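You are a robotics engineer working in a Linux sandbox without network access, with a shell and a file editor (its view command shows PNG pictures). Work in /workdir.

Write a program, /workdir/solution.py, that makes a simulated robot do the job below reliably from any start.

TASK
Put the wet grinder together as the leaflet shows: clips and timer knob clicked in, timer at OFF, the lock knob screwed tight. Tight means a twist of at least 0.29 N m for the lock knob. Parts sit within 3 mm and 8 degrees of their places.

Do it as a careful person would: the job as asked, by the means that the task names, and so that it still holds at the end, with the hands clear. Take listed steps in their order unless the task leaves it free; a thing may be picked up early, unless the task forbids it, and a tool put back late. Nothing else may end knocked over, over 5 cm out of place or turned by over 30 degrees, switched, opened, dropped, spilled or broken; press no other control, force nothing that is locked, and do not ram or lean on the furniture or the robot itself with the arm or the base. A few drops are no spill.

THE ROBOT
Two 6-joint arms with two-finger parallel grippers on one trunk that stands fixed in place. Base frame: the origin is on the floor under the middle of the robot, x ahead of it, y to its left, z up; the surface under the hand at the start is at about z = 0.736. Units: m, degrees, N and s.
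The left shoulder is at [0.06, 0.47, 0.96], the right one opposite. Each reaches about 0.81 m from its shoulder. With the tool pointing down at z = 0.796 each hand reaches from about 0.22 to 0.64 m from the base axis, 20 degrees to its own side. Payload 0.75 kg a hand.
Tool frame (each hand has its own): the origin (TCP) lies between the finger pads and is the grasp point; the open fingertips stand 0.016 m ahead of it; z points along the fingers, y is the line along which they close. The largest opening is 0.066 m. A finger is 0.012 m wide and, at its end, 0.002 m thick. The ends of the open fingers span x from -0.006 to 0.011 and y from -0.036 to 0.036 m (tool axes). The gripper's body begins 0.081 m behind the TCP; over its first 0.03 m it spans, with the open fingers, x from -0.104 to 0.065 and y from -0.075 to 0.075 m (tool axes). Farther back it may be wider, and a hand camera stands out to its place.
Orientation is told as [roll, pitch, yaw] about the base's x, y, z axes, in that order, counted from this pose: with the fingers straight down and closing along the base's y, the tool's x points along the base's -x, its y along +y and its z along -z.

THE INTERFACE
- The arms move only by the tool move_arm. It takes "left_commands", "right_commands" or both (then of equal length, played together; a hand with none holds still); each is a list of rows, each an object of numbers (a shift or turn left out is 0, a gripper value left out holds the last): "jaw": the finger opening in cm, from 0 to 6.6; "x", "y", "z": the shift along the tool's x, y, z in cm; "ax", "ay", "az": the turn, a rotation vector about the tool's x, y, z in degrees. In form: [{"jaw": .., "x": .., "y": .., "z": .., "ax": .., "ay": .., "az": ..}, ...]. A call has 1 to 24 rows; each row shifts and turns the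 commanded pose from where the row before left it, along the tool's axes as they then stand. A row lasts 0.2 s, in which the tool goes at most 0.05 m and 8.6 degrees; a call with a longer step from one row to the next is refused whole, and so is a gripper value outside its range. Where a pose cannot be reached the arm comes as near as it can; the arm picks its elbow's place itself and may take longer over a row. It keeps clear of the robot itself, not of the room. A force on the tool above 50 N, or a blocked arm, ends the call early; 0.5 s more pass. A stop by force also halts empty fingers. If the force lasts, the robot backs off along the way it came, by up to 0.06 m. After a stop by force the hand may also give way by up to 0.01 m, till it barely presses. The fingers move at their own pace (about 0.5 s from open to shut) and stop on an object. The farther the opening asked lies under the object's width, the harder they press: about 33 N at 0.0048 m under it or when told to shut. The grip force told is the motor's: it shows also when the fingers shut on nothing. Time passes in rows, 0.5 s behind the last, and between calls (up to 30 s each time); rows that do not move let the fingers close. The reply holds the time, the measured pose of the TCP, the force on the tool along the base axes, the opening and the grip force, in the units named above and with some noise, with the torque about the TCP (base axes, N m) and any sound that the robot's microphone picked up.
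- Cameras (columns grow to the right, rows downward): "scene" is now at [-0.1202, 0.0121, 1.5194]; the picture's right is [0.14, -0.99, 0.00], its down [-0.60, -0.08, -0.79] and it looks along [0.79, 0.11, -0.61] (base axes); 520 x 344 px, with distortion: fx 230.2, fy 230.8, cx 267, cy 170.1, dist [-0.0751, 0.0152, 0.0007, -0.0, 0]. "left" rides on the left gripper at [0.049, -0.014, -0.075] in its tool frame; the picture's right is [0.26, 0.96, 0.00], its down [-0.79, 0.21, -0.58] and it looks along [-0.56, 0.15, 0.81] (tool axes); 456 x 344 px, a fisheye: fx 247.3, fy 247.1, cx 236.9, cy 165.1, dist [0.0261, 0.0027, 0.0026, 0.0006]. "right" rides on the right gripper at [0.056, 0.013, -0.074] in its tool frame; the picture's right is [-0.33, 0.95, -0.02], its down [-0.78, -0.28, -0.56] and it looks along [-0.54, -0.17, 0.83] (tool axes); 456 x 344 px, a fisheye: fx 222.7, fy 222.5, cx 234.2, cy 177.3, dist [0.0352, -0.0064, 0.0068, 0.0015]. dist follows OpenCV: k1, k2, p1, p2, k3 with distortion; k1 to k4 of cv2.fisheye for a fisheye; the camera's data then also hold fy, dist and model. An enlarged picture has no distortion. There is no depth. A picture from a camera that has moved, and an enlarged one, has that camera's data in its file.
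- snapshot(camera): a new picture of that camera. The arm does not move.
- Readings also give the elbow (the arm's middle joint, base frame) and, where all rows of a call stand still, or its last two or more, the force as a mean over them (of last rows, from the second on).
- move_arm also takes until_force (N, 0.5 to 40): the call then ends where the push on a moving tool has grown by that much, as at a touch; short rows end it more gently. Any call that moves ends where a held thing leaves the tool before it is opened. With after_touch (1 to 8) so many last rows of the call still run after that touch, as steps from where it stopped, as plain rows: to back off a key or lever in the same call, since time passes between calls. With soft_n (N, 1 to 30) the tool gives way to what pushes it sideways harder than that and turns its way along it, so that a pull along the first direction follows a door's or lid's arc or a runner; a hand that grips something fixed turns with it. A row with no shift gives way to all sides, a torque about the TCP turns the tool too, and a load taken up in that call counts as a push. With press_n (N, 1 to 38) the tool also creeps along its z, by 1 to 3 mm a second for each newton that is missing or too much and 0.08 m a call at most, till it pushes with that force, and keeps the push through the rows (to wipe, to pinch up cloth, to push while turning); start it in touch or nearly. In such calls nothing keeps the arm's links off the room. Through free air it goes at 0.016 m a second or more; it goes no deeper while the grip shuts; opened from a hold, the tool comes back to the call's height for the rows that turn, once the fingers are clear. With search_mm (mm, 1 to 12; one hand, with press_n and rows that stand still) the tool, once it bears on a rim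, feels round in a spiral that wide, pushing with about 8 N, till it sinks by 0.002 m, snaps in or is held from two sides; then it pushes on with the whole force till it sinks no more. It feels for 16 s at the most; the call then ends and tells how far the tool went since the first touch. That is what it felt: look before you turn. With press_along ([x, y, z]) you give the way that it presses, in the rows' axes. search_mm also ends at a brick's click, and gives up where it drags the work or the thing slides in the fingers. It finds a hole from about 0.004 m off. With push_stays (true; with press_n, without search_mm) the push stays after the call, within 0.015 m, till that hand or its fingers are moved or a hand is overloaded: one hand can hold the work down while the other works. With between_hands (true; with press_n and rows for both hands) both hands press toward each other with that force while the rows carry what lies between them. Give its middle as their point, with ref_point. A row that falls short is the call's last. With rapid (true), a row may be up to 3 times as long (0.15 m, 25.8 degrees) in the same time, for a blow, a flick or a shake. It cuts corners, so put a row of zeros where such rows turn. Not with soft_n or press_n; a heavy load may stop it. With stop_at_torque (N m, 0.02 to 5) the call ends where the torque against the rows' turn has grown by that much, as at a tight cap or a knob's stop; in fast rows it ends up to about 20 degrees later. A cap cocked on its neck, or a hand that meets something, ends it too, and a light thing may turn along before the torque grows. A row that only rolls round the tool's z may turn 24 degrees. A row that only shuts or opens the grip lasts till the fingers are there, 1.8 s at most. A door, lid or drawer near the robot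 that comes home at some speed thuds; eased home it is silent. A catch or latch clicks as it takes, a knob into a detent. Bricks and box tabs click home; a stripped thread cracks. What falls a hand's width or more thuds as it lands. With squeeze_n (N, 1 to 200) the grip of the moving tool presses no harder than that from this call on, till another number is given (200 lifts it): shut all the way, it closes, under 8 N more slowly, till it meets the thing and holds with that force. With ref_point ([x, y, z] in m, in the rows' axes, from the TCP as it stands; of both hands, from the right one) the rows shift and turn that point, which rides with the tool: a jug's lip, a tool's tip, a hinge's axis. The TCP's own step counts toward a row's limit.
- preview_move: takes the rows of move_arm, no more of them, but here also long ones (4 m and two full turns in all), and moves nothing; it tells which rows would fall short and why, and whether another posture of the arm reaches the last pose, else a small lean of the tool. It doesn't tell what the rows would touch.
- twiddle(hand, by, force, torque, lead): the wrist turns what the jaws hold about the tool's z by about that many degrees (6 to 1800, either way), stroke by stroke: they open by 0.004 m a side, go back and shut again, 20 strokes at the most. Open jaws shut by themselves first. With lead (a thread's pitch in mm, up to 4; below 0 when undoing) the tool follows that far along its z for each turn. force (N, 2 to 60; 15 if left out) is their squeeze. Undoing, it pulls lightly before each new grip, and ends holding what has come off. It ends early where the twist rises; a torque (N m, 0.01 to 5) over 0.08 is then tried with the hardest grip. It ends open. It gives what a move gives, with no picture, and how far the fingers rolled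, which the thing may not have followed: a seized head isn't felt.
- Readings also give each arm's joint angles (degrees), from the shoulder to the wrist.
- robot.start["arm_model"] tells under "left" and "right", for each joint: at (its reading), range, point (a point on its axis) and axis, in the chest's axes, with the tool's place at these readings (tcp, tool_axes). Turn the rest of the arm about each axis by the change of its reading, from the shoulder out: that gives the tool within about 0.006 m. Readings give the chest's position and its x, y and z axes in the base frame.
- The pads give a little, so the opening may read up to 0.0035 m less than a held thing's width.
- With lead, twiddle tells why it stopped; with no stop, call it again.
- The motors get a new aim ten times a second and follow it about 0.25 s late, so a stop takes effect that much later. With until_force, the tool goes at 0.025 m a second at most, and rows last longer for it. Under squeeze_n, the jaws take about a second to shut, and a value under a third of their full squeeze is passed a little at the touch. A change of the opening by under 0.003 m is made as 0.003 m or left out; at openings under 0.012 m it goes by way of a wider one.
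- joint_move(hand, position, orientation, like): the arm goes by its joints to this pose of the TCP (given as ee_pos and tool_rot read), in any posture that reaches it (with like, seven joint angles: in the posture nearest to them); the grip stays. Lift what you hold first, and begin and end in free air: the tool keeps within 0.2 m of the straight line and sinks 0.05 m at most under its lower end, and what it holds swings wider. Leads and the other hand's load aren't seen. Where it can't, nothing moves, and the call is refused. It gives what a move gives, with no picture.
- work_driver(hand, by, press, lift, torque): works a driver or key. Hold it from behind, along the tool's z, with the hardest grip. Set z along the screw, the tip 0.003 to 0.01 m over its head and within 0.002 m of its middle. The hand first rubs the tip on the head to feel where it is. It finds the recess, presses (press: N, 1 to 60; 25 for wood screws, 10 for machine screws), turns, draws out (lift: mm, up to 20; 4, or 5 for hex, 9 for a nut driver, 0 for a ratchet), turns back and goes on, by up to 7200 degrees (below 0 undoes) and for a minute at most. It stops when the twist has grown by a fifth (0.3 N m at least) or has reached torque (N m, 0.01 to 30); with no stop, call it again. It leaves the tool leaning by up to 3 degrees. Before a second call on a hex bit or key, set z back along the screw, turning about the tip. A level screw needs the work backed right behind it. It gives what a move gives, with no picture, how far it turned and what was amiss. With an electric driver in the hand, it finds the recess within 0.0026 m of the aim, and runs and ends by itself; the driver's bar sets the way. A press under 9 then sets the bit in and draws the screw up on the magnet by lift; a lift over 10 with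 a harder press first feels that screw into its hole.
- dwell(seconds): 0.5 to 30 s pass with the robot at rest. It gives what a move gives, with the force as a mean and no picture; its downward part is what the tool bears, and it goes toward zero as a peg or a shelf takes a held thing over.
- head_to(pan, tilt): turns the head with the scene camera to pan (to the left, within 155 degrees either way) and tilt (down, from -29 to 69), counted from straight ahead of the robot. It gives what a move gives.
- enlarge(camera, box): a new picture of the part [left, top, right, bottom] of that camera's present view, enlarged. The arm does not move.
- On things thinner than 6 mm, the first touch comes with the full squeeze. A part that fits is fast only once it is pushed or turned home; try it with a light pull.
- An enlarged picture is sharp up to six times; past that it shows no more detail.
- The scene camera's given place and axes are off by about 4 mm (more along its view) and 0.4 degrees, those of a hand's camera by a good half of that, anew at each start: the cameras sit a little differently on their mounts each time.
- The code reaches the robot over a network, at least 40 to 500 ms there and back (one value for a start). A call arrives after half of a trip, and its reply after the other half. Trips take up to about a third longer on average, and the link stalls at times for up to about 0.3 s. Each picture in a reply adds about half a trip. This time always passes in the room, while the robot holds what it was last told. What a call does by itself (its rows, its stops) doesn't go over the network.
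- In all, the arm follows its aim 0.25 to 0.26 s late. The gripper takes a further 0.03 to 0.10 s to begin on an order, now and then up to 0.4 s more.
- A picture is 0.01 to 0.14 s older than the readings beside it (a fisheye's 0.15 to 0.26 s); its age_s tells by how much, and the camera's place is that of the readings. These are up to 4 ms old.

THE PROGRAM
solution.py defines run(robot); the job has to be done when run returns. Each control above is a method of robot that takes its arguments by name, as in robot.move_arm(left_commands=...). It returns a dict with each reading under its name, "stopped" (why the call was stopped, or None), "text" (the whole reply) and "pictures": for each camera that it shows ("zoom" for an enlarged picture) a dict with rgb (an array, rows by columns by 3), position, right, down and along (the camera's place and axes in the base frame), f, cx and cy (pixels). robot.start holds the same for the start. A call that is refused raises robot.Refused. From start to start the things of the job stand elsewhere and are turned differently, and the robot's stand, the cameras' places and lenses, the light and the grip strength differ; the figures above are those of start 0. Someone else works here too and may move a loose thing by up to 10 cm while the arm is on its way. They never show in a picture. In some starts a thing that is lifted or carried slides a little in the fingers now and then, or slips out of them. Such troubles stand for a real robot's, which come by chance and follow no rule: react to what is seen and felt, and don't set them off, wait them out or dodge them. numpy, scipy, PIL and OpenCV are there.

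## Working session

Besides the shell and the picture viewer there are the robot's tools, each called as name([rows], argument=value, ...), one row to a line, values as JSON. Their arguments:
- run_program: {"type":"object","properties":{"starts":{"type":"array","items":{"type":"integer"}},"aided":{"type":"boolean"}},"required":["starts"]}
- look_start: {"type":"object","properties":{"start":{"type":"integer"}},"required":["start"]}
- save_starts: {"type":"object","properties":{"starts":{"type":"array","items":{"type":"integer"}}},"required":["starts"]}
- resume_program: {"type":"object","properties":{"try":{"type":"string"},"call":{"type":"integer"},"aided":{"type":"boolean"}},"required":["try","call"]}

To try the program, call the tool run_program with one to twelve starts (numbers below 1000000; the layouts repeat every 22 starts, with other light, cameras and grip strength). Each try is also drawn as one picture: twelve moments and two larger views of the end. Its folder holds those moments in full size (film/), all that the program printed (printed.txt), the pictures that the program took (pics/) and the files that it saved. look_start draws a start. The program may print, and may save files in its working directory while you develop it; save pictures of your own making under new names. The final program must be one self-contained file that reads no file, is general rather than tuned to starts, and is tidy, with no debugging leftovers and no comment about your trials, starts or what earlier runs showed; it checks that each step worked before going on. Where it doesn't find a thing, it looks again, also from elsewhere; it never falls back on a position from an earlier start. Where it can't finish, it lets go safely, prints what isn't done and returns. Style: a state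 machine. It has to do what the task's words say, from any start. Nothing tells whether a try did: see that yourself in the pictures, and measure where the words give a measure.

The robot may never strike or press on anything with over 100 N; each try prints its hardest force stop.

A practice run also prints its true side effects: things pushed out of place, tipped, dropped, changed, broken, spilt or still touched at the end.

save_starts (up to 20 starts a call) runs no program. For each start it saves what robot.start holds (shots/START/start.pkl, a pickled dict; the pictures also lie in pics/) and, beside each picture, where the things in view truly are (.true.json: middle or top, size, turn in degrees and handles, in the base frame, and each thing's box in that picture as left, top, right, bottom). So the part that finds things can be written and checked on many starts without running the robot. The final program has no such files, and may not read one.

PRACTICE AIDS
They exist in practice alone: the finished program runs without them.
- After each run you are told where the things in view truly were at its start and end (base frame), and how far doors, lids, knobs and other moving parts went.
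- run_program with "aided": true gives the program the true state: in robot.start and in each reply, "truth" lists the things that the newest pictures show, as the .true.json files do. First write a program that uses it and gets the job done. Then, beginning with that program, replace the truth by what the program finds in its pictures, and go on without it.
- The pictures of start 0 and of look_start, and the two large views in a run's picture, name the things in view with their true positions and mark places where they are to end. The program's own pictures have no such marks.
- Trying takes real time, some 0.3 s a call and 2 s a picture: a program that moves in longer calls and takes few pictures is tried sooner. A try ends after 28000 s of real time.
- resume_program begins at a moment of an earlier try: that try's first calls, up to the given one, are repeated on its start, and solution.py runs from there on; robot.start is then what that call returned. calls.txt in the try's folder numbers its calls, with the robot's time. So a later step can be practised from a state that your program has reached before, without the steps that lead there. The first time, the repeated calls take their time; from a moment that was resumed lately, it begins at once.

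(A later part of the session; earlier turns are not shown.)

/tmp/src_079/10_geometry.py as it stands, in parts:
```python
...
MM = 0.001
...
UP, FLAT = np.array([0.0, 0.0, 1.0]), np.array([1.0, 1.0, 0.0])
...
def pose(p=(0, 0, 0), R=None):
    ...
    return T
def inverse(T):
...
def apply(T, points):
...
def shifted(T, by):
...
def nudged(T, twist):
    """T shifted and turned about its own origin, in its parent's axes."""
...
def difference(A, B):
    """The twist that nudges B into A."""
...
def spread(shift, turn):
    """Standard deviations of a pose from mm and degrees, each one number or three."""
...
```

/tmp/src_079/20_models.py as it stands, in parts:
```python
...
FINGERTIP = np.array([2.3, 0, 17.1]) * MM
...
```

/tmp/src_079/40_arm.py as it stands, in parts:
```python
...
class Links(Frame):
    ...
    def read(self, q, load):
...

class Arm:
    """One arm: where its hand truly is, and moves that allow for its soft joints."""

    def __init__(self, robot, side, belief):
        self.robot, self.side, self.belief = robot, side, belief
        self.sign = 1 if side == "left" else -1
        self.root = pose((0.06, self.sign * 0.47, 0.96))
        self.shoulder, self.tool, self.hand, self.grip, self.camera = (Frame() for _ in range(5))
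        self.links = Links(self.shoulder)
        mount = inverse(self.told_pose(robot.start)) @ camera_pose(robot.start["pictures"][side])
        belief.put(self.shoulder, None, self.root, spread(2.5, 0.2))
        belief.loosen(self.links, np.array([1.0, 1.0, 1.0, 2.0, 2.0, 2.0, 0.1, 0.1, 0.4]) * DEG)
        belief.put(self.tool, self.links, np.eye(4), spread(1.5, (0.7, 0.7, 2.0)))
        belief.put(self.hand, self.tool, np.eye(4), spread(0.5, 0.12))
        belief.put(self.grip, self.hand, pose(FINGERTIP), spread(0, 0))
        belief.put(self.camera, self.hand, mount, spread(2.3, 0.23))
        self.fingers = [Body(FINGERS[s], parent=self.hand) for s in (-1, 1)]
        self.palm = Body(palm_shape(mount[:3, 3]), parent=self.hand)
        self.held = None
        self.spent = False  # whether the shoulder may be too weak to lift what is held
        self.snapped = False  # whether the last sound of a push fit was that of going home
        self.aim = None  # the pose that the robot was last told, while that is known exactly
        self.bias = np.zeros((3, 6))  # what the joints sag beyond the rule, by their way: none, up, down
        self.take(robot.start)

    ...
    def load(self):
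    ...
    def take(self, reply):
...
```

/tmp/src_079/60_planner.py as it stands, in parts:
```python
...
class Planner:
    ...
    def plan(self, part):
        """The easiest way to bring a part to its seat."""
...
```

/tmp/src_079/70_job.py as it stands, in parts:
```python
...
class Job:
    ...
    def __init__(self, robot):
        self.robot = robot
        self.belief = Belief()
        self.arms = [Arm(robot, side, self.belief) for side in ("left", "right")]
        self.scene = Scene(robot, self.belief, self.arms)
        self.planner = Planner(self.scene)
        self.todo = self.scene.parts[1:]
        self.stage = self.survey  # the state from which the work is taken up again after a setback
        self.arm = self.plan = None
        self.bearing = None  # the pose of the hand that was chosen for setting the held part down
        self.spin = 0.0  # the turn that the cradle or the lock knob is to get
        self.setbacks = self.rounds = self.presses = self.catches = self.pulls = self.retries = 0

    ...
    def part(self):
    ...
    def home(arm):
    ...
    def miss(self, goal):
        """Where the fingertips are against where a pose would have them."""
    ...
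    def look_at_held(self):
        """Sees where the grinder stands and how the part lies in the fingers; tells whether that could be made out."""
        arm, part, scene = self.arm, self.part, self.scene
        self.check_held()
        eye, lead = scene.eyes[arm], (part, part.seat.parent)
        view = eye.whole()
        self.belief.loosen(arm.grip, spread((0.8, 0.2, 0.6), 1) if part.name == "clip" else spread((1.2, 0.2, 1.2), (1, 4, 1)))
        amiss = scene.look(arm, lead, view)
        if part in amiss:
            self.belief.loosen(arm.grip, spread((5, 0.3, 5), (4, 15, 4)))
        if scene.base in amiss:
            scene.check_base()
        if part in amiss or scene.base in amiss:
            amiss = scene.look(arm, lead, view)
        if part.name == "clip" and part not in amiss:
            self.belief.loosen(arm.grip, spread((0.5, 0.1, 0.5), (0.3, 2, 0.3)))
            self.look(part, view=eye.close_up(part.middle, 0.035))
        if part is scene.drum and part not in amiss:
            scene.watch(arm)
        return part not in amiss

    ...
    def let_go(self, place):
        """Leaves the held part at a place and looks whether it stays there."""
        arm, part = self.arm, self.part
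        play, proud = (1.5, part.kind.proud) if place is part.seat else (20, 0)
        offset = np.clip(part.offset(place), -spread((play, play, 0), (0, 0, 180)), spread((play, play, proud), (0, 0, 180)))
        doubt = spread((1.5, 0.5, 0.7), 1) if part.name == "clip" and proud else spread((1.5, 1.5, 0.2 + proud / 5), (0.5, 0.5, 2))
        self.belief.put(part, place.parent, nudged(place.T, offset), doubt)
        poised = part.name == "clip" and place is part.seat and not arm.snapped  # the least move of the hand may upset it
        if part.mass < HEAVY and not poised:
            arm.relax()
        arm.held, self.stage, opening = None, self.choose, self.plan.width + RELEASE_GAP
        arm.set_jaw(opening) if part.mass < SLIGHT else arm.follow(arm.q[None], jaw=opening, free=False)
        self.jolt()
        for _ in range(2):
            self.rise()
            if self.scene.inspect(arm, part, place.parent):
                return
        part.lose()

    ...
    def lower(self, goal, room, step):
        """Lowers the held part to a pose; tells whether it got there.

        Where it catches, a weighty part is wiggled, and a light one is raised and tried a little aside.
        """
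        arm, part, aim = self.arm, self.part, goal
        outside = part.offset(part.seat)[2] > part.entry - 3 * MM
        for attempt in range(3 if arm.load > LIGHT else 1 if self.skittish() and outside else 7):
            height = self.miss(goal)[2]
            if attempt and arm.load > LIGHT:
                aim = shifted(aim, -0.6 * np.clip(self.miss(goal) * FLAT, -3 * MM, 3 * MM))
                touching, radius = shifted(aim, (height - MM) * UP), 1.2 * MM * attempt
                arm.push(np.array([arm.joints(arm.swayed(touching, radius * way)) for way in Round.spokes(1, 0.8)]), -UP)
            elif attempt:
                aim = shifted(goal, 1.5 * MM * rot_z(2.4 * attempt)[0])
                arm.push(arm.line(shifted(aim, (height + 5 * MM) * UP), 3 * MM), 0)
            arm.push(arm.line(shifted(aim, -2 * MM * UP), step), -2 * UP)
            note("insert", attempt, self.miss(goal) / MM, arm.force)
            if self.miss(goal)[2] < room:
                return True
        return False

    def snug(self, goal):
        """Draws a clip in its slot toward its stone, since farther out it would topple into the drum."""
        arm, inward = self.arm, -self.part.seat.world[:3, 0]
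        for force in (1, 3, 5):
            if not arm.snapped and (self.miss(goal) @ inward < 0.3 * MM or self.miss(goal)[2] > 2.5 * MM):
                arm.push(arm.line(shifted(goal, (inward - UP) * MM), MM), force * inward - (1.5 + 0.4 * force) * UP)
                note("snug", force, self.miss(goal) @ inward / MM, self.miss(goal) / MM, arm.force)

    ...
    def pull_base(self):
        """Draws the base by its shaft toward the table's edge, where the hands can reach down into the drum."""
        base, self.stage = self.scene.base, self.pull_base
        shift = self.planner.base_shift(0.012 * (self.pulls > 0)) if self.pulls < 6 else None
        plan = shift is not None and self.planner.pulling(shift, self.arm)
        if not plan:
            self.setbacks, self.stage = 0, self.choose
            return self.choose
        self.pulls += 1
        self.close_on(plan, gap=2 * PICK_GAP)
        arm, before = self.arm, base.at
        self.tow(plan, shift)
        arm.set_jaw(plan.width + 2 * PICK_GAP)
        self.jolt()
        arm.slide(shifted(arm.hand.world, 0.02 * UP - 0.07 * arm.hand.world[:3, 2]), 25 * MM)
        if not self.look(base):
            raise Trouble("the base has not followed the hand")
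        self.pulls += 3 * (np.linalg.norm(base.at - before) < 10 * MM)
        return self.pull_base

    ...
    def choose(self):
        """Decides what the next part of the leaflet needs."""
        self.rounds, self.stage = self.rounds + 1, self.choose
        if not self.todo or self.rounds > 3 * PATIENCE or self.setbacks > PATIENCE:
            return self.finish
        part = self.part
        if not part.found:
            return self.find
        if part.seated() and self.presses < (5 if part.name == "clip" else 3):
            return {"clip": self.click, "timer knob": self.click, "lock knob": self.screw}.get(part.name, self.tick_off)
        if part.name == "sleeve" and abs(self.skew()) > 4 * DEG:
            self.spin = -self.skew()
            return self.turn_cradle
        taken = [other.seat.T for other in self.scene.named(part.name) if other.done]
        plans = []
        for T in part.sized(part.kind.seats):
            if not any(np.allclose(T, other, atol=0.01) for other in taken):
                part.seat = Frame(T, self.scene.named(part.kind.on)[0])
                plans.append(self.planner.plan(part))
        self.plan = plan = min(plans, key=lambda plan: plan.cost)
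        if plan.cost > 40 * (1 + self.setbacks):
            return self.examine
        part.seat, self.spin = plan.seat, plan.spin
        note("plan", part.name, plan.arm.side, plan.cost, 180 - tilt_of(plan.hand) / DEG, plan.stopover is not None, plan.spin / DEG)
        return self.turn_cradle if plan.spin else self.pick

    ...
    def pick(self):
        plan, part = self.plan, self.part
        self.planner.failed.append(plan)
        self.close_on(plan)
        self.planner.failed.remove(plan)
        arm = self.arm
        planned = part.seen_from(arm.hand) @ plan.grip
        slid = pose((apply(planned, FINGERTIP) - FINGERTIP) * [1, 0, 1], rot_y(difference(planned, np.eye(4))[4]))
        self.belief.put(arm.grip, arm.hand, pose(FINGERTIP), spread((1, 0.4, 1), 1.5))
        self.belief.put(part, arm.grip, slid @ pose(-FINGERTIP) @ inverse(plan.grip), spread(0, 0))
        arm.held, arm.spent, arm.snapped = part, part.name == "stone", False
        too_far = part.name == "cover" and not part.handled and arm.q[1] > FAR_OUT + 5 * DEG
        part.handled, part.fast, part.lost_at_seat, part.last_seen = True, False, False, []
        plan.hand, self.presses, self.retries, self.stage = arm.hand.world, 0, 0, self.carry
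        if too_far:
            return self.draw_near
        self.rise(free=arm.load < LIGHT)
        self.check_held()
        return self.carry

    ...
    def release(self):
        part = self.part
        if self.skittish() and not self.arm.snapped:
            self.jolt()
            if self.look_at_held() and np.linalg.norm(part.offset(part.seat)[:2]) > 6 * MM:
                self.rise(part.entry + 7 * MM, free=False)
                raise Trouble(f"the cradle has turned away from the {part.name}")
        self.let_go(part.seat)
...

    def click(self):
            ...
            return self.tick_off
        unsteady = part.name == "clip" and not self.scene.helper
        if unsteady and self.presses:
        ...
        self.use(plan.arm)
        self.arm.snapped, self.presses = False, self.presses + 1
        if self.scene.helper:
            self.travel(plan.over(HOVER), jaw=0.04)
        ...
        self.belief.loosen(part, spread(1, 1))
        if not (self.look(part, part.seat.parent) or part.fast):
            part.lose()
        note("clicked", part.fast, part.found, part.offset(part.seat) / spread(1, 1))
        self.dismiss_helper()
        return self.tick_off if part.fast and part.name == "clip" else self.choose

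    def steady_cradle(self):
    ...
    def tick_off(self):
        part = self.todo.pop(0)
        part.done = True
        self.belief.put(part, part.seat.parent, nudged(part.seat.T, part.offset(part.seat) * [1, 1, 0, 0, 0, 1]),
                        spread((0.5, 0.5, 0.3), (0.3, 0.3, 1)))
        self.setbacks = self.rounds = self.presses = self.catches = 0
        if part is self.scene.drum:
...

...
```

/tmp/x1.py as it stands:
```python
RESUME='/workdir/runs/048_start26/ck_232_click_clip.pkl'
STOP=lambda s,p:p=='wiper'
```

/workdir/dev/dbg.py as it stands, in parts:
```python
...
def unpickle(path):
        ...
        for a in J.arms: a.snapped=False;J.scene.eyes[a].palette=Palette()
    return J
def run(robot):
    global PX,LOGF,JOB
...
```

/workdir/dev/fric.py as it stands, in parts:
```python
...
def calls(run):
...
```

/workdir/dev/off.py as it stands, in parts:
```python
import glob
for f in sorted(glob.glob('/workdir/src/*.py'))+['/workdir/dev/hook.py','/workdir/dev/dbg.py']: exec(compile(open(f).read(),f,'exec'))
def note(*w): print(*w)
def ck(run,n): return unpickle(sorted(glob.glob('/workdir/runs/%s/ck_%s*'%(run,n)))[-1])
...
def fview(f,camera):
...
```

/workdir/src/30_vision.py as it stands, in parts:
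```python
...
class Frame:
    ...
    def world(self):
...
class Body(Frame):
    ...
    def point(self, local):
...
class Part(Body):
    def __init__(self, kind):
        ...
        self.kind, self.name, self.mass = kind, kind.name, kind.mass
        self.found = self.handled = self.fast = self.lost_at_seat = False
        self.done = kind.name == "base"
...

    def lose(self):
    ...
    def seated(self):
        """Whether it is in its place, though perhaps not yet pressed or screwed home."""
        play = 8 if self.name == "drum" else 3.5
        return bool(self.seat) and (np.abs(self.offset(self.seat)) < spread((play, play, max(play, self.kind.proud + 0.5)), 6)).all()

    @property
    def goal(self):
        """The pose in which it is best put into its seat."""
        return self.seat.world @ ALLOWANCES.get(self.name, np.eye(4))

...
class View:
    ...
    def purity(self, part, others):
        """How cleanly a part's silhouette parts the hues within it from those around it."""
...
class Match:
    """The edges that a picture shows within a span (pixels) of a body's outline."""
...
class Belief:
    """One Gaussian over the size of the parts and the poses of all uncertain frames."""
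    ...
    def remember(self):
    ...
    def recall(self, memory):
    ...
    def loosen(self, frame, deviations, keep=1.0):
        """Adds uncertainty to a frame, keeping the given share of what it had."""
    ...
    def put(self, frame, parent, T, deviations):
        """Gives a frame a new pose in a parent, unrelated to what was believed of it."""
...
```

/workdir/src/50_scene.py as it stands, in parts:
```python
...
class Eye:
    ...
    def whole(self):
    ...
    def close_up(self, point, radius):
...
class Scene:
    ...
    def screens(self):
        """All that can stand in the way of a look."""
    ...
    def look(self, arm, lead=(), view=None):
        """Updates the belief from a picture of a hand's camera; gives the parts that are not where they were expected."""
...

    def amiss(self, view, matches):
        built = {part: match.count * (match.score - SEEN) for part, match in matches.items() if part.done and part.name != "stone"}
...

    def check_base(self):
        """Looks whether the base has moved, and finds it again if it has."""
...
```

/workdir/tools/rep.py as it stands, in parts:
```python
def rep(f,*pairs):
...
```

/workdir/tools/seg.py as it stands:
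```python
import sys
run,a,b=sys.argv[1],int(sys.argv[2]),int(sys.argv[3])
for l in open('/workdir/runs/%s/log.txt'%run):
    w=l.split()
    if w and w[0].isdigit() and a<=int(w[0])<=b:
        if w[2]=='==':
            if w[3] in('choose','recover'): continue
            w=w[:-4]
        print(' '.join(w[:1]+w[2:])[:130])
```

```bash
cd /workdir && cat > /tmp/cu.py <<'EOF'
exec(open('/workdir/dev/off.py').read())
Belief.observe=_ob
def note(*w): pass
idx=pickle.load(open('/tmp/clipidx.pkl','rb'))
k=int(sys.argv[1]);res=[];rng=np.random.default_rng(k)
for f,seq in idx[k::2]:
    if not any(s[0]=='look' and s[1] and s[2] for s in seq): continue
    J=unpickle(f);arm,part,scene=J.arm,J.part,J.scene
    for s in seq:
        if s[0]=='move': arm.take(s[1]);continue
        if not s[1]: continue
        J.belief.loosen(arm.grip,spread((0.8, 0.2, 0.6), 1))
        scene.look(arm,(part,part.seat.parent),fview(s[1],arm.camera))
        if not s[2]: continue
        view=fview(s[2],arm.camera);m=J.belief.remember();R=[]
        g=lambda:(difference(arm.grip.T,pose(FINGERTIP))/spread(1,1),view.purity(part,arm.fingers),Match(view,part,scene.screens(),1).score,Match(view,scene.cradle,scene.screens(),1).score)
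        R.append(g())
        for lead,r,spans in(((part,),2,None),((part,scene.cradle),2,None),((scene.cradle,),2,None),((scene.cradle,),.5,None)):
            J.belief.recall(m);J.belief.loosen(arm.grip, spread((0.5, 0.1, 0.5), (0.3, r, 0.3)))
            scene.look(arm,lead,view);R.append(g())
        res.append((f[14:35],R))
pickle.dump(res,open('/tmp/cu%d.pkl'%k,'wb'))
EOF
export OMP_NUM_THREADS=1 OPENBLAS_NUM_THREADS=1; time (python /tmp/cu.py 0 & python /tmp/cu.py 1; wait)
cat > /tmp/cu2.py <<'EOF'
import pickle,numpy as np
np.set_printoptions(suppress=True,linewidth=200)
res=pickle.load(open('/tmp/cu0.pkl','rb'))+pickle.load(open('/tmp/cu1.pkl','rb'))
for i in range(len(res[0][1])):
    print(i,'rot',np.percentile([r[1][i][0][4] for r in res],[0,5,25,50,75,95,100]).round(1),'z',np.percentile([r[1][i][0][2] for r in res],[0,5,50,95,100]).round(1),'pur %.3f sc %.3f'%tuple(np.mean([r[1][i][j] for r in res]) for j in (1,2)),np.percentile([r[1][i][3] for r in res],[5,25,50]).round(2))
for f,R in res:
    if max(abs(x[0][4]) for x in R)>3 or '131/ck_286' in f: print(f,' | '.join('%.1f %.2f %.2f %.2f'%(x[0][4],*x[1:]) for x in R))
EOF
python /tmp/cu2.py
```

```text
0 rot [-2.5 -1.2  0.   0.3  1.   2.2  4. ] z [-1.5 -1.1 -0.2  1.   1.9] pur 0.933 sc 0.770 [0.12 0.33 0.51]
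1 rot [-6.4 -3.   0.1  0.4  1.2  2.2  3.8] z [-1.6 -1.1 -0.3  1.1  1.8] pur 0.940 sc 0.788 [0.12 0.39 0.59]
2 rot [-6.5 -3.   0.1  0.4  1.2  2.2  3.8] z [-1.6 -1.1 -0.3  1.1  1.8] pur 0.940 sc 0.788 [0.12 0.39 0.59]
3 rot [-4.2 -0.8  0.1  0.4  1.3  2.2  3.8] z [-1.6 -1.1 -0.3  1.1  1.8] pur 0.940 sc 0.778 [0.12 0.4  0.59]
4 rot [-2.9 -0.8  0.   0.4  1.   2.1  3.4] z [-1.6 -1.1 -0.3  1.1  1.8] pur 0.940 sc 0.778 [0.12 0.39 0.59]
078_start125/ck_374_a -1.6 0.96 0.76 0.49 | -4.7 0.94 0.89 0.45 | -4.7 0.94 0.88 0.45 | -0.5 0.97 0.77 0.56 | -0.8 0.97 0.77 0.57
079_start131/ck_286_a 0.8 0.96 0.84 0.46 | -0.8 0.96 0.81 0.86 | -0.8 0.95 0.81 0.86 | -0.8 0.95 0.81 0.86 | -0.2 0.95 0.81 0.86
079_start132/ck_279_a -1.3 0.83 0.57 0.35 | 3.5 0.83 0.86 0.39 | 3.5 0.83 0.86 0.39 | -4.2 0.77 0.58 0.43 | -1.7 0.73 0.64 0.39
071_start79/ck_190_al -1.0 0.99 0.75 0.68 | -6.4 0.97 0.86 0.69 | -6.4 0.97 0.86 0.69 | -0.3 0.94 0.78 0.69 | -0.5 0.94 0.78 0.69
073_start87/ck_240_al -1.3 0.97 0.69 0.35 | -6.4 0.97 0.80 0.46 | -6.5 0.97 0.80 0.46 | -0.4 0.96 0.71 0.50 | -0.7 0.97 0.71 0.49
074_start98/ck_304_al -2.5 0.93 0.79 0.39 | -3.4 0.97 0.84 0.59 | -3.4 0.97 0.84 0.59 | -3.4 0.97 0.84 0.59 | -2.9 0.97 0.84 0.59
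076_start108/ck_298_a 2.2 0.89 0.76 0.70 | 3.2 0.88 0.78 0.68 | 3.2 0.88 0.78 0.68 | 3.2 0.88 0.78 0.68 | 2.7 0.89 0.77 0.66
076_start109/ck_250_a -2.2 0.89 0.69 0.34 | -3.4 0.94 0.68 0.39 | -3.4 0.94 0.68 0.39 | -3.4 0.94 0.68 0.39 | -2.9 0.94 0.71 0.39
078_start123/ck_197_a 4.0 0.87 0.51 0.41 | 2.1 0.91 0.65 0.59 | 2.1 0.91 0.65 0.59 | 2.1 0.91 0.65 0.59 | 3.4 0.88 0.56 0.60
079_start130/ck_242_a 2.3 0.94 0.74 0.27 | 3.3 0.90 0.72 0.33 | 3.3 0.90 0.72 0.33 | 1.3 0.93 0.75 0.33 | 1.7 0.93 0.76 0.33
079_start132/ck_220_a 1.7 0.94 0.77 0.53 | 0.9 0.93 0.73 0.64 | 0.9 0.93 0.73 0.64 | 3.7 0.95 0.77 0.61 | 2.2 0.95 0.75 0.64
079_start132/ck_220_a 2.4 0.96 0.85 0.20 | 3.8 0.96 0.83 0.13 | 3.8 0.96 0.83 0.13 | 3.8 0.96 0.83 0.13 | 3.4 0.98 0.84 0.16
real	1m42.223s
user	3m20.562s
sys	0m0.982s
```

```bash
cd /workdir && PYTHONPATH=tools python - <<'EOF'
from rep import rep
rep('src/50_scene.py','''    def amiss(self, view, matches):''','''    def inspect_held(self, arm, view):
        """Sees how a part lies in the fingers, where it may have slid down or turned; gives the parts that are amiss."""
        part, memory, results = arm.held, self.belief.remember(), []
        tiny = part.name == "clip"  # too little of it shows to tell much
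        usual = spread((0.8, 0.2, 0.6), 1) if tiny else spread((1.2, 0.2, 1.2), (1, 4, 1))
        for handicap, drop, doubt in ((0, 0, usual), (0.15, 4.5, usual), (0.18, 9, usual), (0.2, 0, spread((5, 0.3, 5), (4, 15, 4)))):
            self.belief.recall(memory)
            arm.grip.T = start = shifted(arm.grip.T, -drop * MM * arm.hand.world[2, :3] * [1, 0, 1])
            self.belief.loosen(arm.grip, doubt)
            amiss = self.look(arm, (part, part.seat.parent), view)
            strayed = np.linalg.norm(difference(arm.grip.T, start)[:3]) / max(doubt[0], 1.2 * MM)
            merit = Match(view, part, self.screens(), 1).score + view.purity(part, arm.fingers) - 0.04 * strayed ** 2
            results.append((part not in amiss, merit - handicap * (1 + tiny), amiss, self.belief.remember()))
            if results[-1][1] > 1.45:
                break
        note("held", np.array([result[1] for result in results]) * 100)
        *_, amiss, memory = max(results, key=lambda result: result[:2])
        self.belief.recall(memory)
        return amiss

    def amiss(self, view, matches):''')
rep('src/70_job.py','''        eye, lead = scene.eyes[arm], (part, part.seat.parent)
        view = eye.whole()
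        self.belief.loosen(arm.grip, spread((0.8, 0.2, 0.6), 1) if part.name == "clip" else spread((1.2, 0.2, 1.2), (1, 4, 1)))
        amiss = scene.look(arm, lead, view)
        if part in amiss:
            self.belief.loosen(arm.grip, spread((5, 0.3, 5), (4, 15, 4)))
        if scene.base in amiss:
            scene.check_base()
        if part in amiss or scene.base in amiss:
            amiss = scene.look(arm, lead, view)
        if part.name == "clip" and part not in amiss:
            self.belief.loosen(arm.grip, spread((0.5, 0.1, 0.5), (0.3, 2, 0.3)))
            self.look(part, view=eye.close_up(part.middle, 0.035))
''','''        view = scene.eyes[arm].whole()
        amiss = scene.inspect_held(arm, view)
        if scene.base in amiss:
            scene.check_base()
            amiss = scene.look(arm, (part, part.seat.parent), view)
        if part.name == "clip" and part not in amiss:
            self.belief.loosen(arm.grip, spread((0.5, 0.1, 0.5), (0.3, 1, 0.3)))
            self.look(scene.cradle, view=scene.eyes[arm].close_up(part.middle, 0.035))
''','''            if self.miss(goal)[2] < room:
''','''            if self.miss(goal)[2] < room or arm.snapped:
''')
EOF
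python tools/seg.py 079_start139 640 836 | grep -v -E ' look | in seat' | cut -c1-110 | head -70; python tools/full.py 079_start139 826 836
```

```text
642 press 14 [-2.3, 1.5, -0.0] [2.2, -0.9, 14.6] [-0.117, 0.103, 0.0] 0.0
643 press 21 [-2.5, 1.7, 0.1] [27.1, -18.3, 17.1] [-0.37, 0.333, 0.0] 0.0
644 press 27 [-2.4, 1.9, 0.3] [30.2, -22.4, 20.9] [-0.262, 0.533, 0.0] 0.0
645 the left arm was stopped: stopped in row 2 (left hand): the force on the tool pa
645 press 32 [-2.4, 3.9, 0.0] [-3.9, 3.4, -0.6] [-0.3, 2.5, 0.0] 0.0
649 clicked False True [-0.8, 0.5, -1.7, -0.1, 1.1, -3.2]
649 plan timer knob left 2.1 40.0 False 0.0
649 == pick timer knob
654 at grip [0.428, -0.503, 0.185]
655 width 30.7 29.9
656 == carry timer knob
658 == align timer knob
659 align [-0.2, -0.9, 14.3, -1.1, -1.9, 2.9] [0.3, -0.4, 1.2, -0.9, 0.3, 0.4]
662 align [0.9, -1.9, 13.8, -1.5, -1.5, 1.7] [0.3, -0.4, 1.3, -2.1, -0.3, 0.3]
665 align [1.5, -2.9, 13.8, -1.0, -1.6, 0.9] [0.2, -0.3, 1.1, -2.7, -0.5, -0.1]
668 align [1.1, -2.3, 13.5, -0.9, -1.7, 0.7] [0.3, -0.3, 1.2, -3.5, -0.7, -0.5]
676 == insert timer knob
678 insert 0 [-2.1, 2.7, -0.1] [-13.7, 15.2, 8.8]
679 press 14 [-2.0, 2.6, -0.1] [10.8, 1.5, 9.5] [0.185, -0.094, -0.0] 0.0
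680 press 21 [-2.0, 2.7, -0.3] [9.5, -0.3, 14.1] [0.116, -0.026, -0.0] 0.0
681 press 27 [-2.2, 3.0, -0.2] [23.9, -10.1, 15.7] [-0.079, 0.281, -0.0] 0.0
682 press 32 [-2.1, 3.1, -0.3] [27.2, -11.1, 21.1] [0.024, 0.32, -0.0] 0.0
683 press 37 [-2.2, 3.2, -0.3] [19.2, -10.6, 19.6] [-0.078, 0.431, -0.0] 0.0
684 press 42 [-2.5, 3.4, -0.3] [34.3, -16.7, 24.8] [-0.328, 0.653, -0.0] 0.0
685 == release timer knob
689 seated timer knob True [-0.3, -0.6, -0.1, 0.2, -0.1, 1.5]
689 == click timer knob
698 press 14 [-1.3, -0.1, -0.7] [17.0, -10.3, 11.6] [0.02, 0.027, -0.0] 0.0
699 press 21 [-1.5, 0.1, -0.5] [15.5, -12.7, 11.7] [-0.121, 0.193, 0.0] 0.0
700 press 27 [-1.4, 0.1, -0.7] [26.4, -15.5, 19.9] [-0.099, 0.181, -0.0] 0.0
701 press 32 [-1.4, 0.1, -0.7] [28.6, -20.2, 24.0] [-0.09, 0.231, -0.0] 0.0
702 the left arm was stopped: stopped in row 2 (left hand): the force on the tool pa
702 press 37 [-1.2, 0.3, 0.0] [10.2, -6.2, 1.8] [0.178, 0.348, 0.0] 0.0
706 clicked False True [-0.341, -0.09, -0.454, -0.54, 0.532, 0.476]
706 == click timer knob
712 press 14 [-1.3, 0.1, -0.6] [10.7, -5.8, 14.8] [-0.1, 0.008, -0.0] 0.0
713 press 21 [-1.3, 0.2, -0.5] [8.3, -6.5, 16.2] [-0.065, 0.112, 0.0] 0.0
714 press 27 [-1.5, 0.4, -0.4] [26.2, -17.4, 19.2] [-0.266, 0.287, 0.0] 0.0
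715 press 32 [-1.6, 0.4, -0.5] [23.2, -15.2, 21.9] [-0.338, 0.284, 0.0] 0.0
716 press 37 [-1.6, 0.4, -0.5] [23.9, -16.8, 24.8] [-0.315, 0.277, 0.0] 0.0
717 the left arm was stopped: stopped in row 2 (left hand): the force on the tool pa
717 press 42 [-2.3, 0.3, 0.1] [-15.9, 11.6, -2.6] [-1.1, 0.2, 0.0] 0.0
721 clicked False True [-0.5, -0.1, -1.1, -0.9, 1.0, -0.3]
721 == click timer knob
728 press 14 [-0.9, 0.8, 0.1] [2.9, -1.8, 8.9] [-0.206, 0.305, 0.0] 0.0
729 press 21 [-0.9, 0.8, 0.1] [2.6, -3.0, 12.6] [-0.234, 0.281, 0.0] 0.0
730 press 27 [-0.9, 0.7, 0.1] [21.2, -12.9, 21.3] [-0.205, 0.263, 0.0] 0.0
731 press 32 [-0.9, 0.8, 0.1] [22.6, -16.1, 23.6] [-0.224, 0.346, 0.0] 0.0
732 press 37 [-0.9, 0.8, -0.0] [33.8, -21.6, 31.1] [-0.245, 0.322, -0.0] 0.0
735 clicked False True [-0.6, 0.1, -1.6, -1.1, 1.0, -1.0]
735 plan timer knob left 2.4 39.1 False 0.0
735 == pick timer knob
741 at grip [-0.227, -0.818, 0.457]
742 width 31.1 29.9
743 TROUBLE the left hand has not got to its goal
744 == carry timer knob
746 == align timer knob
747 align [-1.5, -1.3, 14.4, 1.4, -1.0, -0.8] [0.4, -0.3, 0.2, 1.9, 2.5, -1.7]
750 align [-1.6, -1.1, 14.0, -0.4, -1.4, 0.4] [0.8, -0.4, 0.3, 1.2, 2.9, -1.0]
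753 align [-1.0, -1.8, 13.6, -0.7, -1.3, 1.0] [0.9, -0.5, 0.3, 0.4, 2.7, -0.1]
756 align [-0.3, -2.8, 13.7, -0.8, -1.6, 1.0] [1.0, -0.5, 0.3, -0.4, 2.6, 0.0]
764 == insert timer knob
766 insert 0 [-0.6, 2.4, -0.4] [3.1, 8.1, 8.4]
767 press 14 [-0.6, 2.5, -0.4] [10.3, 2.4, 9.0] [0.025, 0.02, -0.0] 0.0
768 press 21 [-0.5, 2.5, -0.5] [3.3, 5.1, 13.8] [0.042, 0.021, -0.0] 0.0
769 press 27 [-0.7, 2.7, -0.5] [21.2, -8.2, 14.5] [-0.13, 0.238, -0.0] 0.0
770 press 32 [-0.8, 2.8, -0.5] [28.1, -11.7, 17.6] [-0.222, 0.332, -0.0] 0.0
771 press 37 [-0.7, 2.8, -0.6] [27.2, -11.7, 21.4] [-0.135, 0.325, -0.0] 0.0
772 press 42 [-0.7, 2.9, -0.6] [32.9, -13.4, 27.0] [-0.132, 0.418, -0.0] 0.0
773 == release timer knob
826 move_ l 1 t 1405.2 q [-27.2  38.4  83.4 -52.6  47.3 -92.5] lag [ 0.2  0.3  0.1 -0.1 -0.2  0.4] F [0.6, 0.4, 5.0]  time_s: 1405.2
827 move_ l 4 t 1406.6 q [-27.2  38.2  82.6 -48.8  49.7 -96.7] lag [ 0.   7.2  1.3  0.4 -1.2  0.8] F [18.2, -12.7, -36.3]  time_s: 1406.6
828 joint l 0 t 1407.6 q [-27.3  38.2  82.5 -48.7  49.7 -96.6] lag [-0.   2.   0.4  0.3 -0.1  0.3] F [5.9, -5.1, -8.9]  time_s: 1407.6
829 move_ l 10 t 1410.0 q [-27.3  37.5  83.3 -47.2  50.2 -98.8] lag [ 0.6  3.2 -4.   8.1  7.2 -5.3] F [-12.2, 3.2, -2.9] STOP time_s: 1410.0
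831 joint l 0 t 1411.8 q [-27.3  37.4  83.3 -47.2  50.2 -98.5] lag [-0.   2.   0.4  0.2 -0.1  0.5] F [3.4, -2.9, -7.3]  time_s: 1411.8
832 move_ l 19 t 1414.0 q [-26.2  37.   82.7 -43.2  57.5 -97.5] lag [ -2.1  -4.7  -6.3  -5.  -20.5 -59.6] F [-13.0, 14.3, 9.7] STOP time_s: 1414.0
834 joint l 0 t 1417.0 q [-26.2  37.   82.7 -43.3  57.5 -97.4] lag [ 0.   2.1  0.4  0.1 -0.1  0.3] F [4.3, -2.0, -4.9]  time_s: 1417.0
835 move_ l 24 t 1418.4 q [ -26.1   35.6   78.3  -39.7   65.9 -104.6] lag [ 26.    6.9  29.6 -42.8 -34.4 -93.3] F [6.4, -3.8, 4.3] STOP time_s: 1418.4
```

```bash
cd /workdir && python - <<'EOF'
import glob,pickle,collections,re
c=collections.Counter()
for f in sorted(glob.glob('runs/0[5-7]*_start*/calls.pkl')):
    for n,k,kw,r in pickle.load(open(f,'rb')):
        h=r['text'].partition('heard')[2].split('\n')[0]
        if h: c[k,h[:40]]+=1
for x in c.most_common(25): print(x)
EOF
grep -n 'snapped\|\.fast\|self.fast' src/*.py | cut -c1-60
```

```text
(('move_arm', ': snap'), 181)
(('move_arm', ': pop'), 1)
src/30_vision.py:75:        self.found = self.handled = self
src/40_arm.py:120:        self.snapped = False  # whether th
src/40_arm.py:237:                self.snapped = sound == "s
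src/70_job.py:176:        poised = part.name == "clip" and p
src/70_job.py:210:            if self.miss(goal)[2] < room o
src/70_job.py:218:            if not arm.snapped and (self.m
src/70_job.py:254:            if arm.snapped or strained or 
src/70_job.py:256:        self.part.fast = arm.snapped
src/70_job.py:423:        arm.held, arm.spent, arm.snapped =
src/70_job.py:425:        part.handled, part.fast, part.lost
src/70_job.py:531:        if self.skittish() and not self.ar
src/70_job.py:537:        part.fast = self.arm.snapped
src/70_job.py:544:        if part.fast:
src/70_job.py:554:        self.arm.snapped, self.presses = F
src/70_job.py:564:        if not (self.look(part, part.seat.
src/70_job.py:566:        note("clicked", part.fast, part.fo
src/70_job.py:568:        return self.tick_off if part.fast 
```

```bash
cd /workdir && PYTHONPATH=tools python - <<'EOF'
from rep import rep
rep('src/30_vision.py','self.found = self.handled = self.fast = self.lost_at_seat','self.found = self.handled = self.lost_at_seat',
'''        play = 8 if self.name == "drum" else 3.5
        return bool(self.seat) and (np.abs(self.offset(self.seat)) < spread((play, play, max(play, self.kind.proud + 0.5)), 6)).all()
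''','''        play = 8 if self.name == "drum" else 3.5
        return bool(self.seat) and (np.abs(self.offset(self.seat)) < spread((play, play, max(play, self.kind.proud + 0.5)), 6)).all()

    def teeters(self):
        """Whether it is a clip that stands so far out in its slot that a press would topple it."""
        return self.name == "clip" and apply(inverse(self.seat.world), self.point(0.02 * UP))[0] > 2.2 * MM
''')
rep('src/40_arm.py','''class Arm:
''','''class Ear:
    """Remembers whether the last sound of a push fit was that of going home."""

    def __init__(self):
        self.snapped = False

    def hear(self, reply):
        for sound in re.findall(r"\\b(snap|pop)\\b", reply["text"].partition("heard")[2]):
            self.snapped = sound == "snap"


class Arm:
''','''    def __init__(self, robot, side, belief):
        self.robot, self.side, self.belief = robot, side, belief
''','''    def __init__(self, robot, side, belief, ear):
        self.robot, self.side, self.belief, self.ear = robot, side, belief, ear
''','''        self.snapped = False  # whether the last sound of a push fit was that of going home
''','','''            for sound in re.findall(r"\\b(snap|pop)\\b", self.reply["text"].partition("heard")[2]):
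                self.snapped = sound == "snap"
''','''            self.ear.hear(self.reply)
''')
rep('src/70_job.py','''        self.belief = Belief()
        self.arms = [Arm(robot, side, self.belief) for side in ("left", "right")]
''','''        self.belief, self.ear = Belief(), Ear()
        self.arms = [Arm(robot, side, self.belief, self.ear) for side in ("left", "right")]
''','place is part.seat and not arm.snapped','place is part.seat and not self.ear.snapped',
'< room or arm.snapped','< room or self.ear.snapped','if not arm.snapped and (self.miss','if not self.ear.snapped and (self.miss',
'if arm.snapped or strained','if self.ear.snapped or strained','''        self.part.fast = arm.snapped
''','','''        arm.held, arm.spent, arm.snapped = part, part.name == "stone", False
''','''        arm.held, arm.spent = part, part.name == "stone"
''','''        part.handled, part.fast, part.lost_at_seat, part.last_seen = True, False, False, []
''','''        part.handled, part.lost_at_seat, part.last_seen = True, False, []
''','''        if too_far:
''','''        if self.ear.snapped:  # it is fast already and needs only to be turned
            self.bearing = plan.hand
            return self.insert
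        if too_far:
''','not self.arm.snapped','not self.ear.snapped','''        part.fast = self.arm.snapped
''','','''        if part.fast:
            return self.tick_off
        unsteady''','''        unsteady''','''        self.arm.snapped, self.presses = False, self.presses + 1
''','''        self.presses += 1
''','''        if not (self.look(part, part.seat.parent) or part.fast):
            part.lose()
        note("clicked", part.fast,''','''        if not (self.look(part, part.seat.parent) or self.ear.snapped):
            part.lose()
        note("clicked", self.ear.snapped,''','''        return self.tick_off if part.fast and part.name == "clip" else self.choose
''','''        return self.choose
''','''        if not part.found:
            return self.find
        if part.seated() and self.presses < (5 if part.name == "clip" else 3):
''','''        if self.ear.snapped and (part.name == "clip" or part.seated()):
            return self.tick_off
        if not part.found:
            return self.find
        if part.seated() and not part.teeters() and self.presses < (5 if part.name == "clip" else 3):
''','''        part.done = True
        self.belief.put(part, part.seat.parent, nudged(part.seat.T, part.offset(part.seat) * [1, 1, 0, 0, 0, 1]),
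                        spread((0.5, 0.5, 0.3), (0.3, 0.3, 1)))
''','''        part.done, part.found, self.ear.snapped = True, True, False
        offset = part.offset(part.seat) * [1, 1, 0, 0, 0, 1] * part.seated()
        self.belief.put(part, part.seat.parent, nudged(part.seat.T, offset), spread((0.5, 0.5, 0.3), (0.3, 0.3, 1)))
''')
s=open('dev/dbg.py').read()
s=s.replace("    return J\n","    if not hasattr(J,'ear'):\n        J.ear=Ear()\n        for a in J.arms: a.ear=J.ear\n    return J\n")
open('dev/dbg.py','w').write(s)
EOF
grep -h -E 'seated clip|clicked' runs/07[1-9]*/log.txt | python -c "
import sys,re
for l in sys.stdin:
    v=eval(re.findall(r'\[[^\]]*\]',l)[0])
    if abs(v[0])>1.7: print(l.strip()[:90])
"; grep -n 'snap\|Arm(' dev/sim.py | cut -c1-160; ls runs/079_start131/ck_3[01]* runs/079_start139/ck_51*
```

```text
200 426s clicked True True [1.8, 0.2, 0.4, 0.0, 0.8, -3.3]
278 500s seated clip True [-1.8, -0.4, 1.5, 0.1, -0.2, -1.4]
255 524s seated clip False [3.9, -10.9, 0.1, -4.9, 3.3, 1.1]
261 637s seated clip True [2.1, -0.1, 0.3, 0.0, -0.2, -3.9]
270 652s clicked False True [2.3, -0.3, 0.4, 0.7, -0.9, -2.2]
332 784s seated clip True [-1.9, 0.6, 0.4, 0.1, 1.1, 0.1]
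259 509s clicked True True [-2.3, 0.7, 1.6, -1.3, 1.3, -0.6]
302 588s seated clip True [2.7, 0.5, 1.3, 1.2, -1.0, 3.4]
316 611s clicked False True [2.6, -0.0, 2.2, 0.7, -1.4, 3.0]
338 644s clicked False False [2.4, -0.6, 1.6, -0.6, -4.0, 3.8]
235 488s seated clip True [-2.3, 0.7, -0.2, 0.0, 1.3, -0.7]
235 500s seated clip True [2.0, 0.1, 0.4, 0.1, 0.6, -0.5]
241 510s clicked True True [2.6, -0.1, -0.3, 0.3, -0.1, -0.4]
runs/079_start131/ck_302_choose_clip.pkl
runs/079_start131/ck_302_click_clip.pkl
runs/079_start131/ck_316_choose_clip.pkl
runs/079_start131/ck_316_click_clip.pkl
runs/079_start131/ck_316_steady_cradle_clip.pkl
runs/079_start139/ck_510_choose_timer.pkl
runs/079_start139/ck_510_pick_timer.pkl
runs/079_start139/ck_517_carry_timer.pkl
runs/079_start139/ck_519_align_timer.pkl
```

```bash
cd /workdir && cat > /tmp/te.py <<'EOF'
exec(open('/workdir/dev/off.py').read())
v=[]
for f in sorted(glob.glob('/workdir/runs/07[1-9]*/ck_*_click_clip.pkl')):
    J=unpickle(f);p=J.part
    v.append((round(apply(inverse(p.seat.world), p.point(0.02 * UP))[0]/MM,1),f[14:-15]))
v.sort();print(np.percentile([x[0] for x in v],[0,10,50,90]),[(float(a),b) for a,b in v[-14:]])
J=ck('079_start131','302_choose');print(J.choose(),J.plan.cost)
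EOF
python /tmp/te.py; echo "RESUME='/workdir/runs/079_start131/ck_302_choose_clip.pkl'
STOP=lambda s,p:p=='wiper'" > /tmp/x1.py; python tools/build.py dev/hook.py dev/dbg.py /tmp/x1.py
```

```text
[-1.6  -1.08 -0.3   1.5 ] [(1.6, '079_start132/ck_244'), (1.6, '079_start142/ck_314'), (1.7, '074_start84/ck_287'), (1.7, '079_start142/ck_306'), (1.8, '074_start84/ck_278'), (1.8, '074_start86/ck_316'), (1.8, '074_start86/ck_325'), (1.8, '079_start132/ck_235'), (2.0, '077_start118/ck_270'), (2.1, '077_start118/ck_261'), (2.1, '079_start131/ck_316'), (2.2, '079_start131/ck_323'), (2.3, '079_start150/ck_235'), (2.4, '079_start131/ck_302')]
plan clip right 1.2175362693021772 21.242121010104484 False 0.0
<bound method Job.pick of <__main__.Job object at 0x7f1d60cd7f20>> 1.2175362693021772
2906 lines, longest 320
```

```bash
cd /workdir && sed -i 's/\[0\] > 2.2 \* MM/[0] > 2 * MM/' src/30_vision.py && python tools/build.py dev/hook.py dev/dbg.py /tmp/x1.py
```

```text
2906 lines, longest 320
```

resume_program(try="079_start131", call=302)

```text
start 131: the program ran to its end; ended at 666 s after 53 calls; force stops 0; side effects: the hand isn't clear of wg drum; picture: runs/080_start131/film.png
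truly, at the start (base frame, m): grinder motor base middle [0.439, -0.055, 0.845], turned -90.0 degrees; drive coupling middle [0.299, -0.282, 0.751], turned 119.0 degrees; grinder drum middle [0.286, 0.204, 0.789], turned 153.0 degrees; seal collar middle [0.311, -0.358, 0.75], turned 112.0 degrees; roller cradle middle [0.568, -0.281, 0.777], turned -86.0 degrees; roller stone middle [0.388, -0.238, 0.773], turned -126.0 degrees; batter wiper middle [0.562, -0.419, 0.766], turned -69.0 degrees; roller stone middle [0.463, -0.369, 0.773], turned -80.0 degrees; batter wiper middle [0.485, -0.425, 0.766], turned 108.0 degrees; pressure sleeve middle [0.403, 0.32, 0.753], turned 170.0 degrees; thrust washer middle [0.324, -0.399, 0.749], turned -126.0 degrees; drum cover middle [0.609, 0.245, 0.756], turned -103.0 degrees; axle clip middle [0.354, -0.345, 0.75], turned 35.0 degrees; axle clip middle [0.404, -0.368, 0.75], turned 142.0 degrees; lock knob middle [0.35, -0.467, 0.759], turned 106.0 degrees; timer knob middle [0.375, -0.407, 0.757], turned -56.0 degrees
truly, at the end (base frame, m): grinder motor base middle [0.359, -0.037, 0.845], turned -88.0 degrees; grinder drum middle [0.381, -0.035, 0.875], turned -166.0 degrees; roller cradle middle [0.381, -0.036, 0.884], turned -89.0 degrees; roller stone middle [0.381, 0.009, 0.872], turned 91.0 degrees; batter wiper middle [0.562, -0.419, 0.766], turned -69.0 degrees; roller stone middle [0.383, -0.08, 0.872], turned -89.0 degrees; batter wiper middle [0.485, -0.425, 0.766], turned 108.0 degrees; pressure sleeve middle [0.403, 0.32, 0.753], turned 170.0 degrees; thrust washer middle [0.324, -0.399, 0.749], turned -126.0 degrees; drum cover middle [0.609, 0.245, 0.756], turned -103.0 degrees; axle clip middle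 [0.38, 0.039, 0.891], turned -90.0 degrees; axle clip middle [0.382, -0.111, 0.891], turned 90.0 degrees; lock knob middle [0.35, -0.467, 0.759], turned 106.0 degrees; timer knob middle [0.376, -0.407, 0.757], turned -56.0 degrees; parts board middle [0.463, -0.363, 0.741], turned -84.0 degrees; parts board middle [0.427, 0.24, 0.739], turned -83.0 degrees
left: ['wiper']
```

```bash
cd /workdir && python tools/seg.py 080_start131 300 400 | grep -v ' look'; echo "RESUME='/workdir/runs/079_start139/ck_519_align_timer.pkl'
STOP=lambda s,p:False" > /tmp/x1.py; python tools/build.py dev/hook.py dev/dbg.py /tmp/x1.py
```

```text
302 plan clip right 1.2 21.2 False 0.0
302 == pick clip
306 at grip [-0.449, -0.022, -0.311]
307 width 24.6 25.6
308 == carry clip
309 == align clip
310 held [150.4]
311 align [1.9, -0.6, -30.6, 0.5, 1.0, 0.3] [1.1, -0.5, -0.2, -1.1, -0.4, -0.2]
313 held [175.3]
314 align [0.3, 0.0, -0.8, 2.1, -0.9, 0.6] [1.0, -0.8, -0.5, -0.5, -2.4, 0.6]
315 == insert clip
316 insert 0 [-0.8, 1.2, 0.3] [2.4, -0.2, 10.3]
317 snug 1 0.311 [-0.9, -0.3, 1.3] [13.1, 18.7, -1.1]
317 == release clip
318 held [174.7]
322 seated clip True [-0.1, -0.0, 1.3, 0.4, -0.0, 0.8]
322 == click clip
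328 press 14 [-2.1, 1.3, -2.4] [13.1, -17.5, 16.3] [-2.5, 0.8, -0.0] -0.864
329 press 21 [-2.5, 2.6, -2.3] [-2.2, 0.1, 16.0] [-3.0, 2.1, -0.0] -2.1
330 press 27 [-3.2, 3.1, -2.5] [5.6, -9.0, 21.6] [-3.6, 2.6, -0.0] -2.7
331 press 32 [-4.3, 4.3, -2.4] [8.5, -13.9, 26.7] [-4.7, 3.8, -0.0] -3.8
334 clicked False True [1.0, -0.5, 0.4, -0.1, 1.0, -0.5]
334 == click clip
334 == steady_cradle clip
341 == click clip
346 press 14 [-0.7, 1.2, 0.9] [3.4, -2.3, 11.7] [-1.7, 1.0, -0.0] -1.0
347 SOUND ['heard: snap']
347 press 21 [0.3, 1.8, -0.6] [-7.6, 10.6, 11.6] [-0.7, 1.5, -0.0] -1.5
350 clicked True True [1.4, 0.6, -0.5, -1.0, -0.7, -0.6]
355 == tick_off clip
2906 lines, longest 320
```

resume_program(try="079_start139", call=519)

```text
start 139: the program ran to its end; ended at 1057 s after 31 calls; force stops 1, the hardest at 50 N; side effects: none; picture: runs/081_start139/film.png
truly, at the start (base frame, m): grinder motor base middle [0.574, 0.039, 0.842], turned 86.0 degrees; drive coupling middle [0.418, -0.191, 0.752], turned 61.0 degrees; grinder drum middle [0.397, 0.275, 0.79], turned 10.0 degrees; seal collar middle [0.416, -0.269, 0.751], turned 128.0 degrees; roller cradle middle [0.681, -0.268, 0.777], turned -81.0 degrees; roller stone middle [0.569, -0.224, 0.774], turned 89.0 degrees; batter wiper middle [0.676, -0.412, 0.767], turned 173.0 degrees; roller stone middle [0.555, -0.31, 0.773], turned 82.0 degrees; batter wiper middle [0.481, -0.332, 0.767], turned 49.0 degrees; pressure sleeve middle [0.529, 0.416, 0.756], turned -174.0 degrees; thrust washer middle [0.389, -0.3, 0.751], turned -71.0 degrees; drum cover middle [0.629, 0.339, 0.759], turned -143.0 degrees; axle clip middle [0.485, -0.211, 0.758], turned 34.0 degrees; axle clip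 middle [0.454, -0.224, 0.751], turned 52.0 degrees; lock knob middle [0.401, -0.381, 0.76], turned 76.0 degrees; timer knob middle [0.447, -0.352, 0.758], turned -13.0 degrees
truly, at the end (base frame, m): grinder motor base middle [0.442, -0.009, 0.842], turned 83.0 degrees; grinder drum middle [0.422, -0.006, 0.87], turned -27.0 degrees; seal collar middle [0.423, -0.006, 0.878], turned 117.0 degrees; roller cradle middle [0.422, -0.006, 0.878], turned -95.0 degrees; roller stone middle [0.426, 0.038, 0.867], turned 85.0 degrees; roller stone middle [0.419, -0.048, 0.867], turned 86.0 degrees; batter wiper middle [0.363, -0.002, 0.875], turned 85.0 degrees; pressure sleeve middle [0.422, -0.006, 0.918], turned 119.0 degrees; thrust washer middle [0.422, -0.006, 0.931], turned -98.0 degrees; drum cover middle [0.423, -0.005, 0.918], turned -177.0 degrees; axle clip middle [0.417, -0.077, 0.884], turned 87.0 degrees; axle clip middle [0.428, 0.064, 0.884], turned -96.0 degrees; lock knob middle [0.422, -0.006, 0.949], turned -49.0 degrees; timer knob middle [0.545, 0.04, 0.83], turned 83.0 degrees; parts board middle [0.522, 0.323, 0.742], turned -76.0 degrees
The grinder is put together.
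left: []
```

```bash
cd /workdir && python tools/seg.py 081_start139 500 600 | grep -v ' look'; python tools/full.py 081_start139 524 532;  python tools/build.py dev/hook.py dev/dbg.py /tmp/x.py
```

```text
519 == align timer knob
520 held [89.5, 115.0, 133.6, 124.2]
520 align [-2.5, 1.9, 5.4, -0.8, 0.6, -0.0] [5.1, 0.4, 6.0, -0.2, 0.5, 0.1]
522 == insert timer knob
523 insert 0 [0.6, 0.2, 5.8] [-6.7, 6.6, 10.6]
525 insert 1 [-0.1, -0.3, 5.8] [-25.1, 14.9, 10.2]
527 insert 2 [1.7, 2.7, 6.0] [-7.6, 7.9, 10.8]
529 insert 3 [1.5, -0.5, 5.7] [-12.3, 10.3, 11.9]
531 insert 4 [-0.2, 1.0, 5.8] [3.9, 1.3, 11.2]
533 insert 5 [2.2, 1.2, 5.7] [-8.0, 5.7, 11.2]
535 insert 6 [0.5, -2.2, 0.3] [1.4, -1.1, 5.9]
536 press 14 [0.5, -2.1, 0.1] [20.5, -15.2, 5.7] [0.061, 0.179, -0.0] 0.0
537 press 21 [0.4, -0.7, -1.1] [31.0, -18.1, 13.6] [-0.0, 1.5, -0.0] 0.0
538 press 27 [0.3, -0.8, -1.1] [20.3, -10.3, 18.6] [-0.2, 1.5, -0.0] 0.0
539 SOUND ['heard: snap']
539 the left arm was stopped: stopped in row 2 (left hand): the force on the tool pa
539 press 32 [0.4, -0.6, -1.9] [-2.7, 1.7, 0.4] [-0.1, 1.7, -0.0] 0.0
541 == release timer knob
545 seated timer knob True [-0.3, -1.0, -0.6, -0.1, 0.1, 1.6]
545 == tick_off timer knob
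545 == verify -
550 in seat cover 0.802 0.661 0.195
550 == finish -
2905 lines, longest 320
```

```bash
cd /workdir && grep -n -B2 -A3 'def wrap' src/10_geometry.py; grep -n 'wrap(' dev/*.py | head -3; grep -n -A3 'def limbs' src/10_geometry.py; python - <<'EOF'
import re
s=open('/workdir/src/10_geometry.py').read()
s=re.sub(r'def wrap\(.*?\n\n\n','',s,count=1,flags=re.S)
open('/workdir/src/10_geometry.py','w').write(s)
EOF
sed -n 1,32p src/10_geometry.py; python tools/build.py | tail -5; python tools/build.py dev/hook.py dev/dbg.py /tmp/x.py
```

```text
75-
76-
77:def wrap(a, period=2 * np.pi):
78-    return (a + period / 2) % period - period / 2
79-
80-
dev/ba.py:43:    if b.name=='base': R=rot_z(wrap(yaw_of(b.T),np.pi/2));b.T=pose(b.middle-R@b.shape.middle*b.scale,R)
dev/cal.py:6:    if b.name=='base': R=rot_z(wrap(yaw_of(b.T),np.pi/2));b.T=pose(b.middle-R@b.shape.middle*b.scale,R)
dev/col.py:8:        if b.name=='base': R=rot_z(wrap(yaw_of(b.T),np.pi/2));b.T=pose(b.middle-R@b.shape.middle*b.scale,R)
130:    def limbs(self, eye):
131-        return np.zeros((0, 9))
132-
133-    def surface(self, step):
--
196:    def limbs(self, eye):
197-        """Rows of point, direction and normal along the two lines where the sight grazes the mantle."""
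198-        e = apply(self.local, eye)
199-        c = self.radius(e[2]) / (np.hypot(e[0], e[1]) + 1e-9)
import contextlib
import copy
import re
from operator import itemgetter

import cv2
import numpy as np
from scipy.spatial import ConvexHull
from scipy.spatial.transform import Rotation

MM = 0.001
DEG = np.pi / 180
UP, FLAT = np.array([0.0, 0.0, 1.0]), np.array([1.0, 1.0, 0.0])
first = itemgetter(0)


# ---------------------------------------------------------------- poses

def rot_x(a):
    c, s = np.cos(a), np.sin(a)
    return np.array([[1, 0, 0], [0, c, -s], [0, s, c]])


def rot_y(a):
    c, s = np.cos(a), np.sin(a)
    return np.array([[c, 0, s], [0, 1, 0], [-s, 0, c]])


def rot_z(a):
    c, s = np.cos(a), np.sin(a)
    return np.array([[c, -s, 0], [s, c, 0], [0, 0, 1]])

2775 lines, longest 137
unused local limbs {'eye'}
2901 lines, longest 320
```

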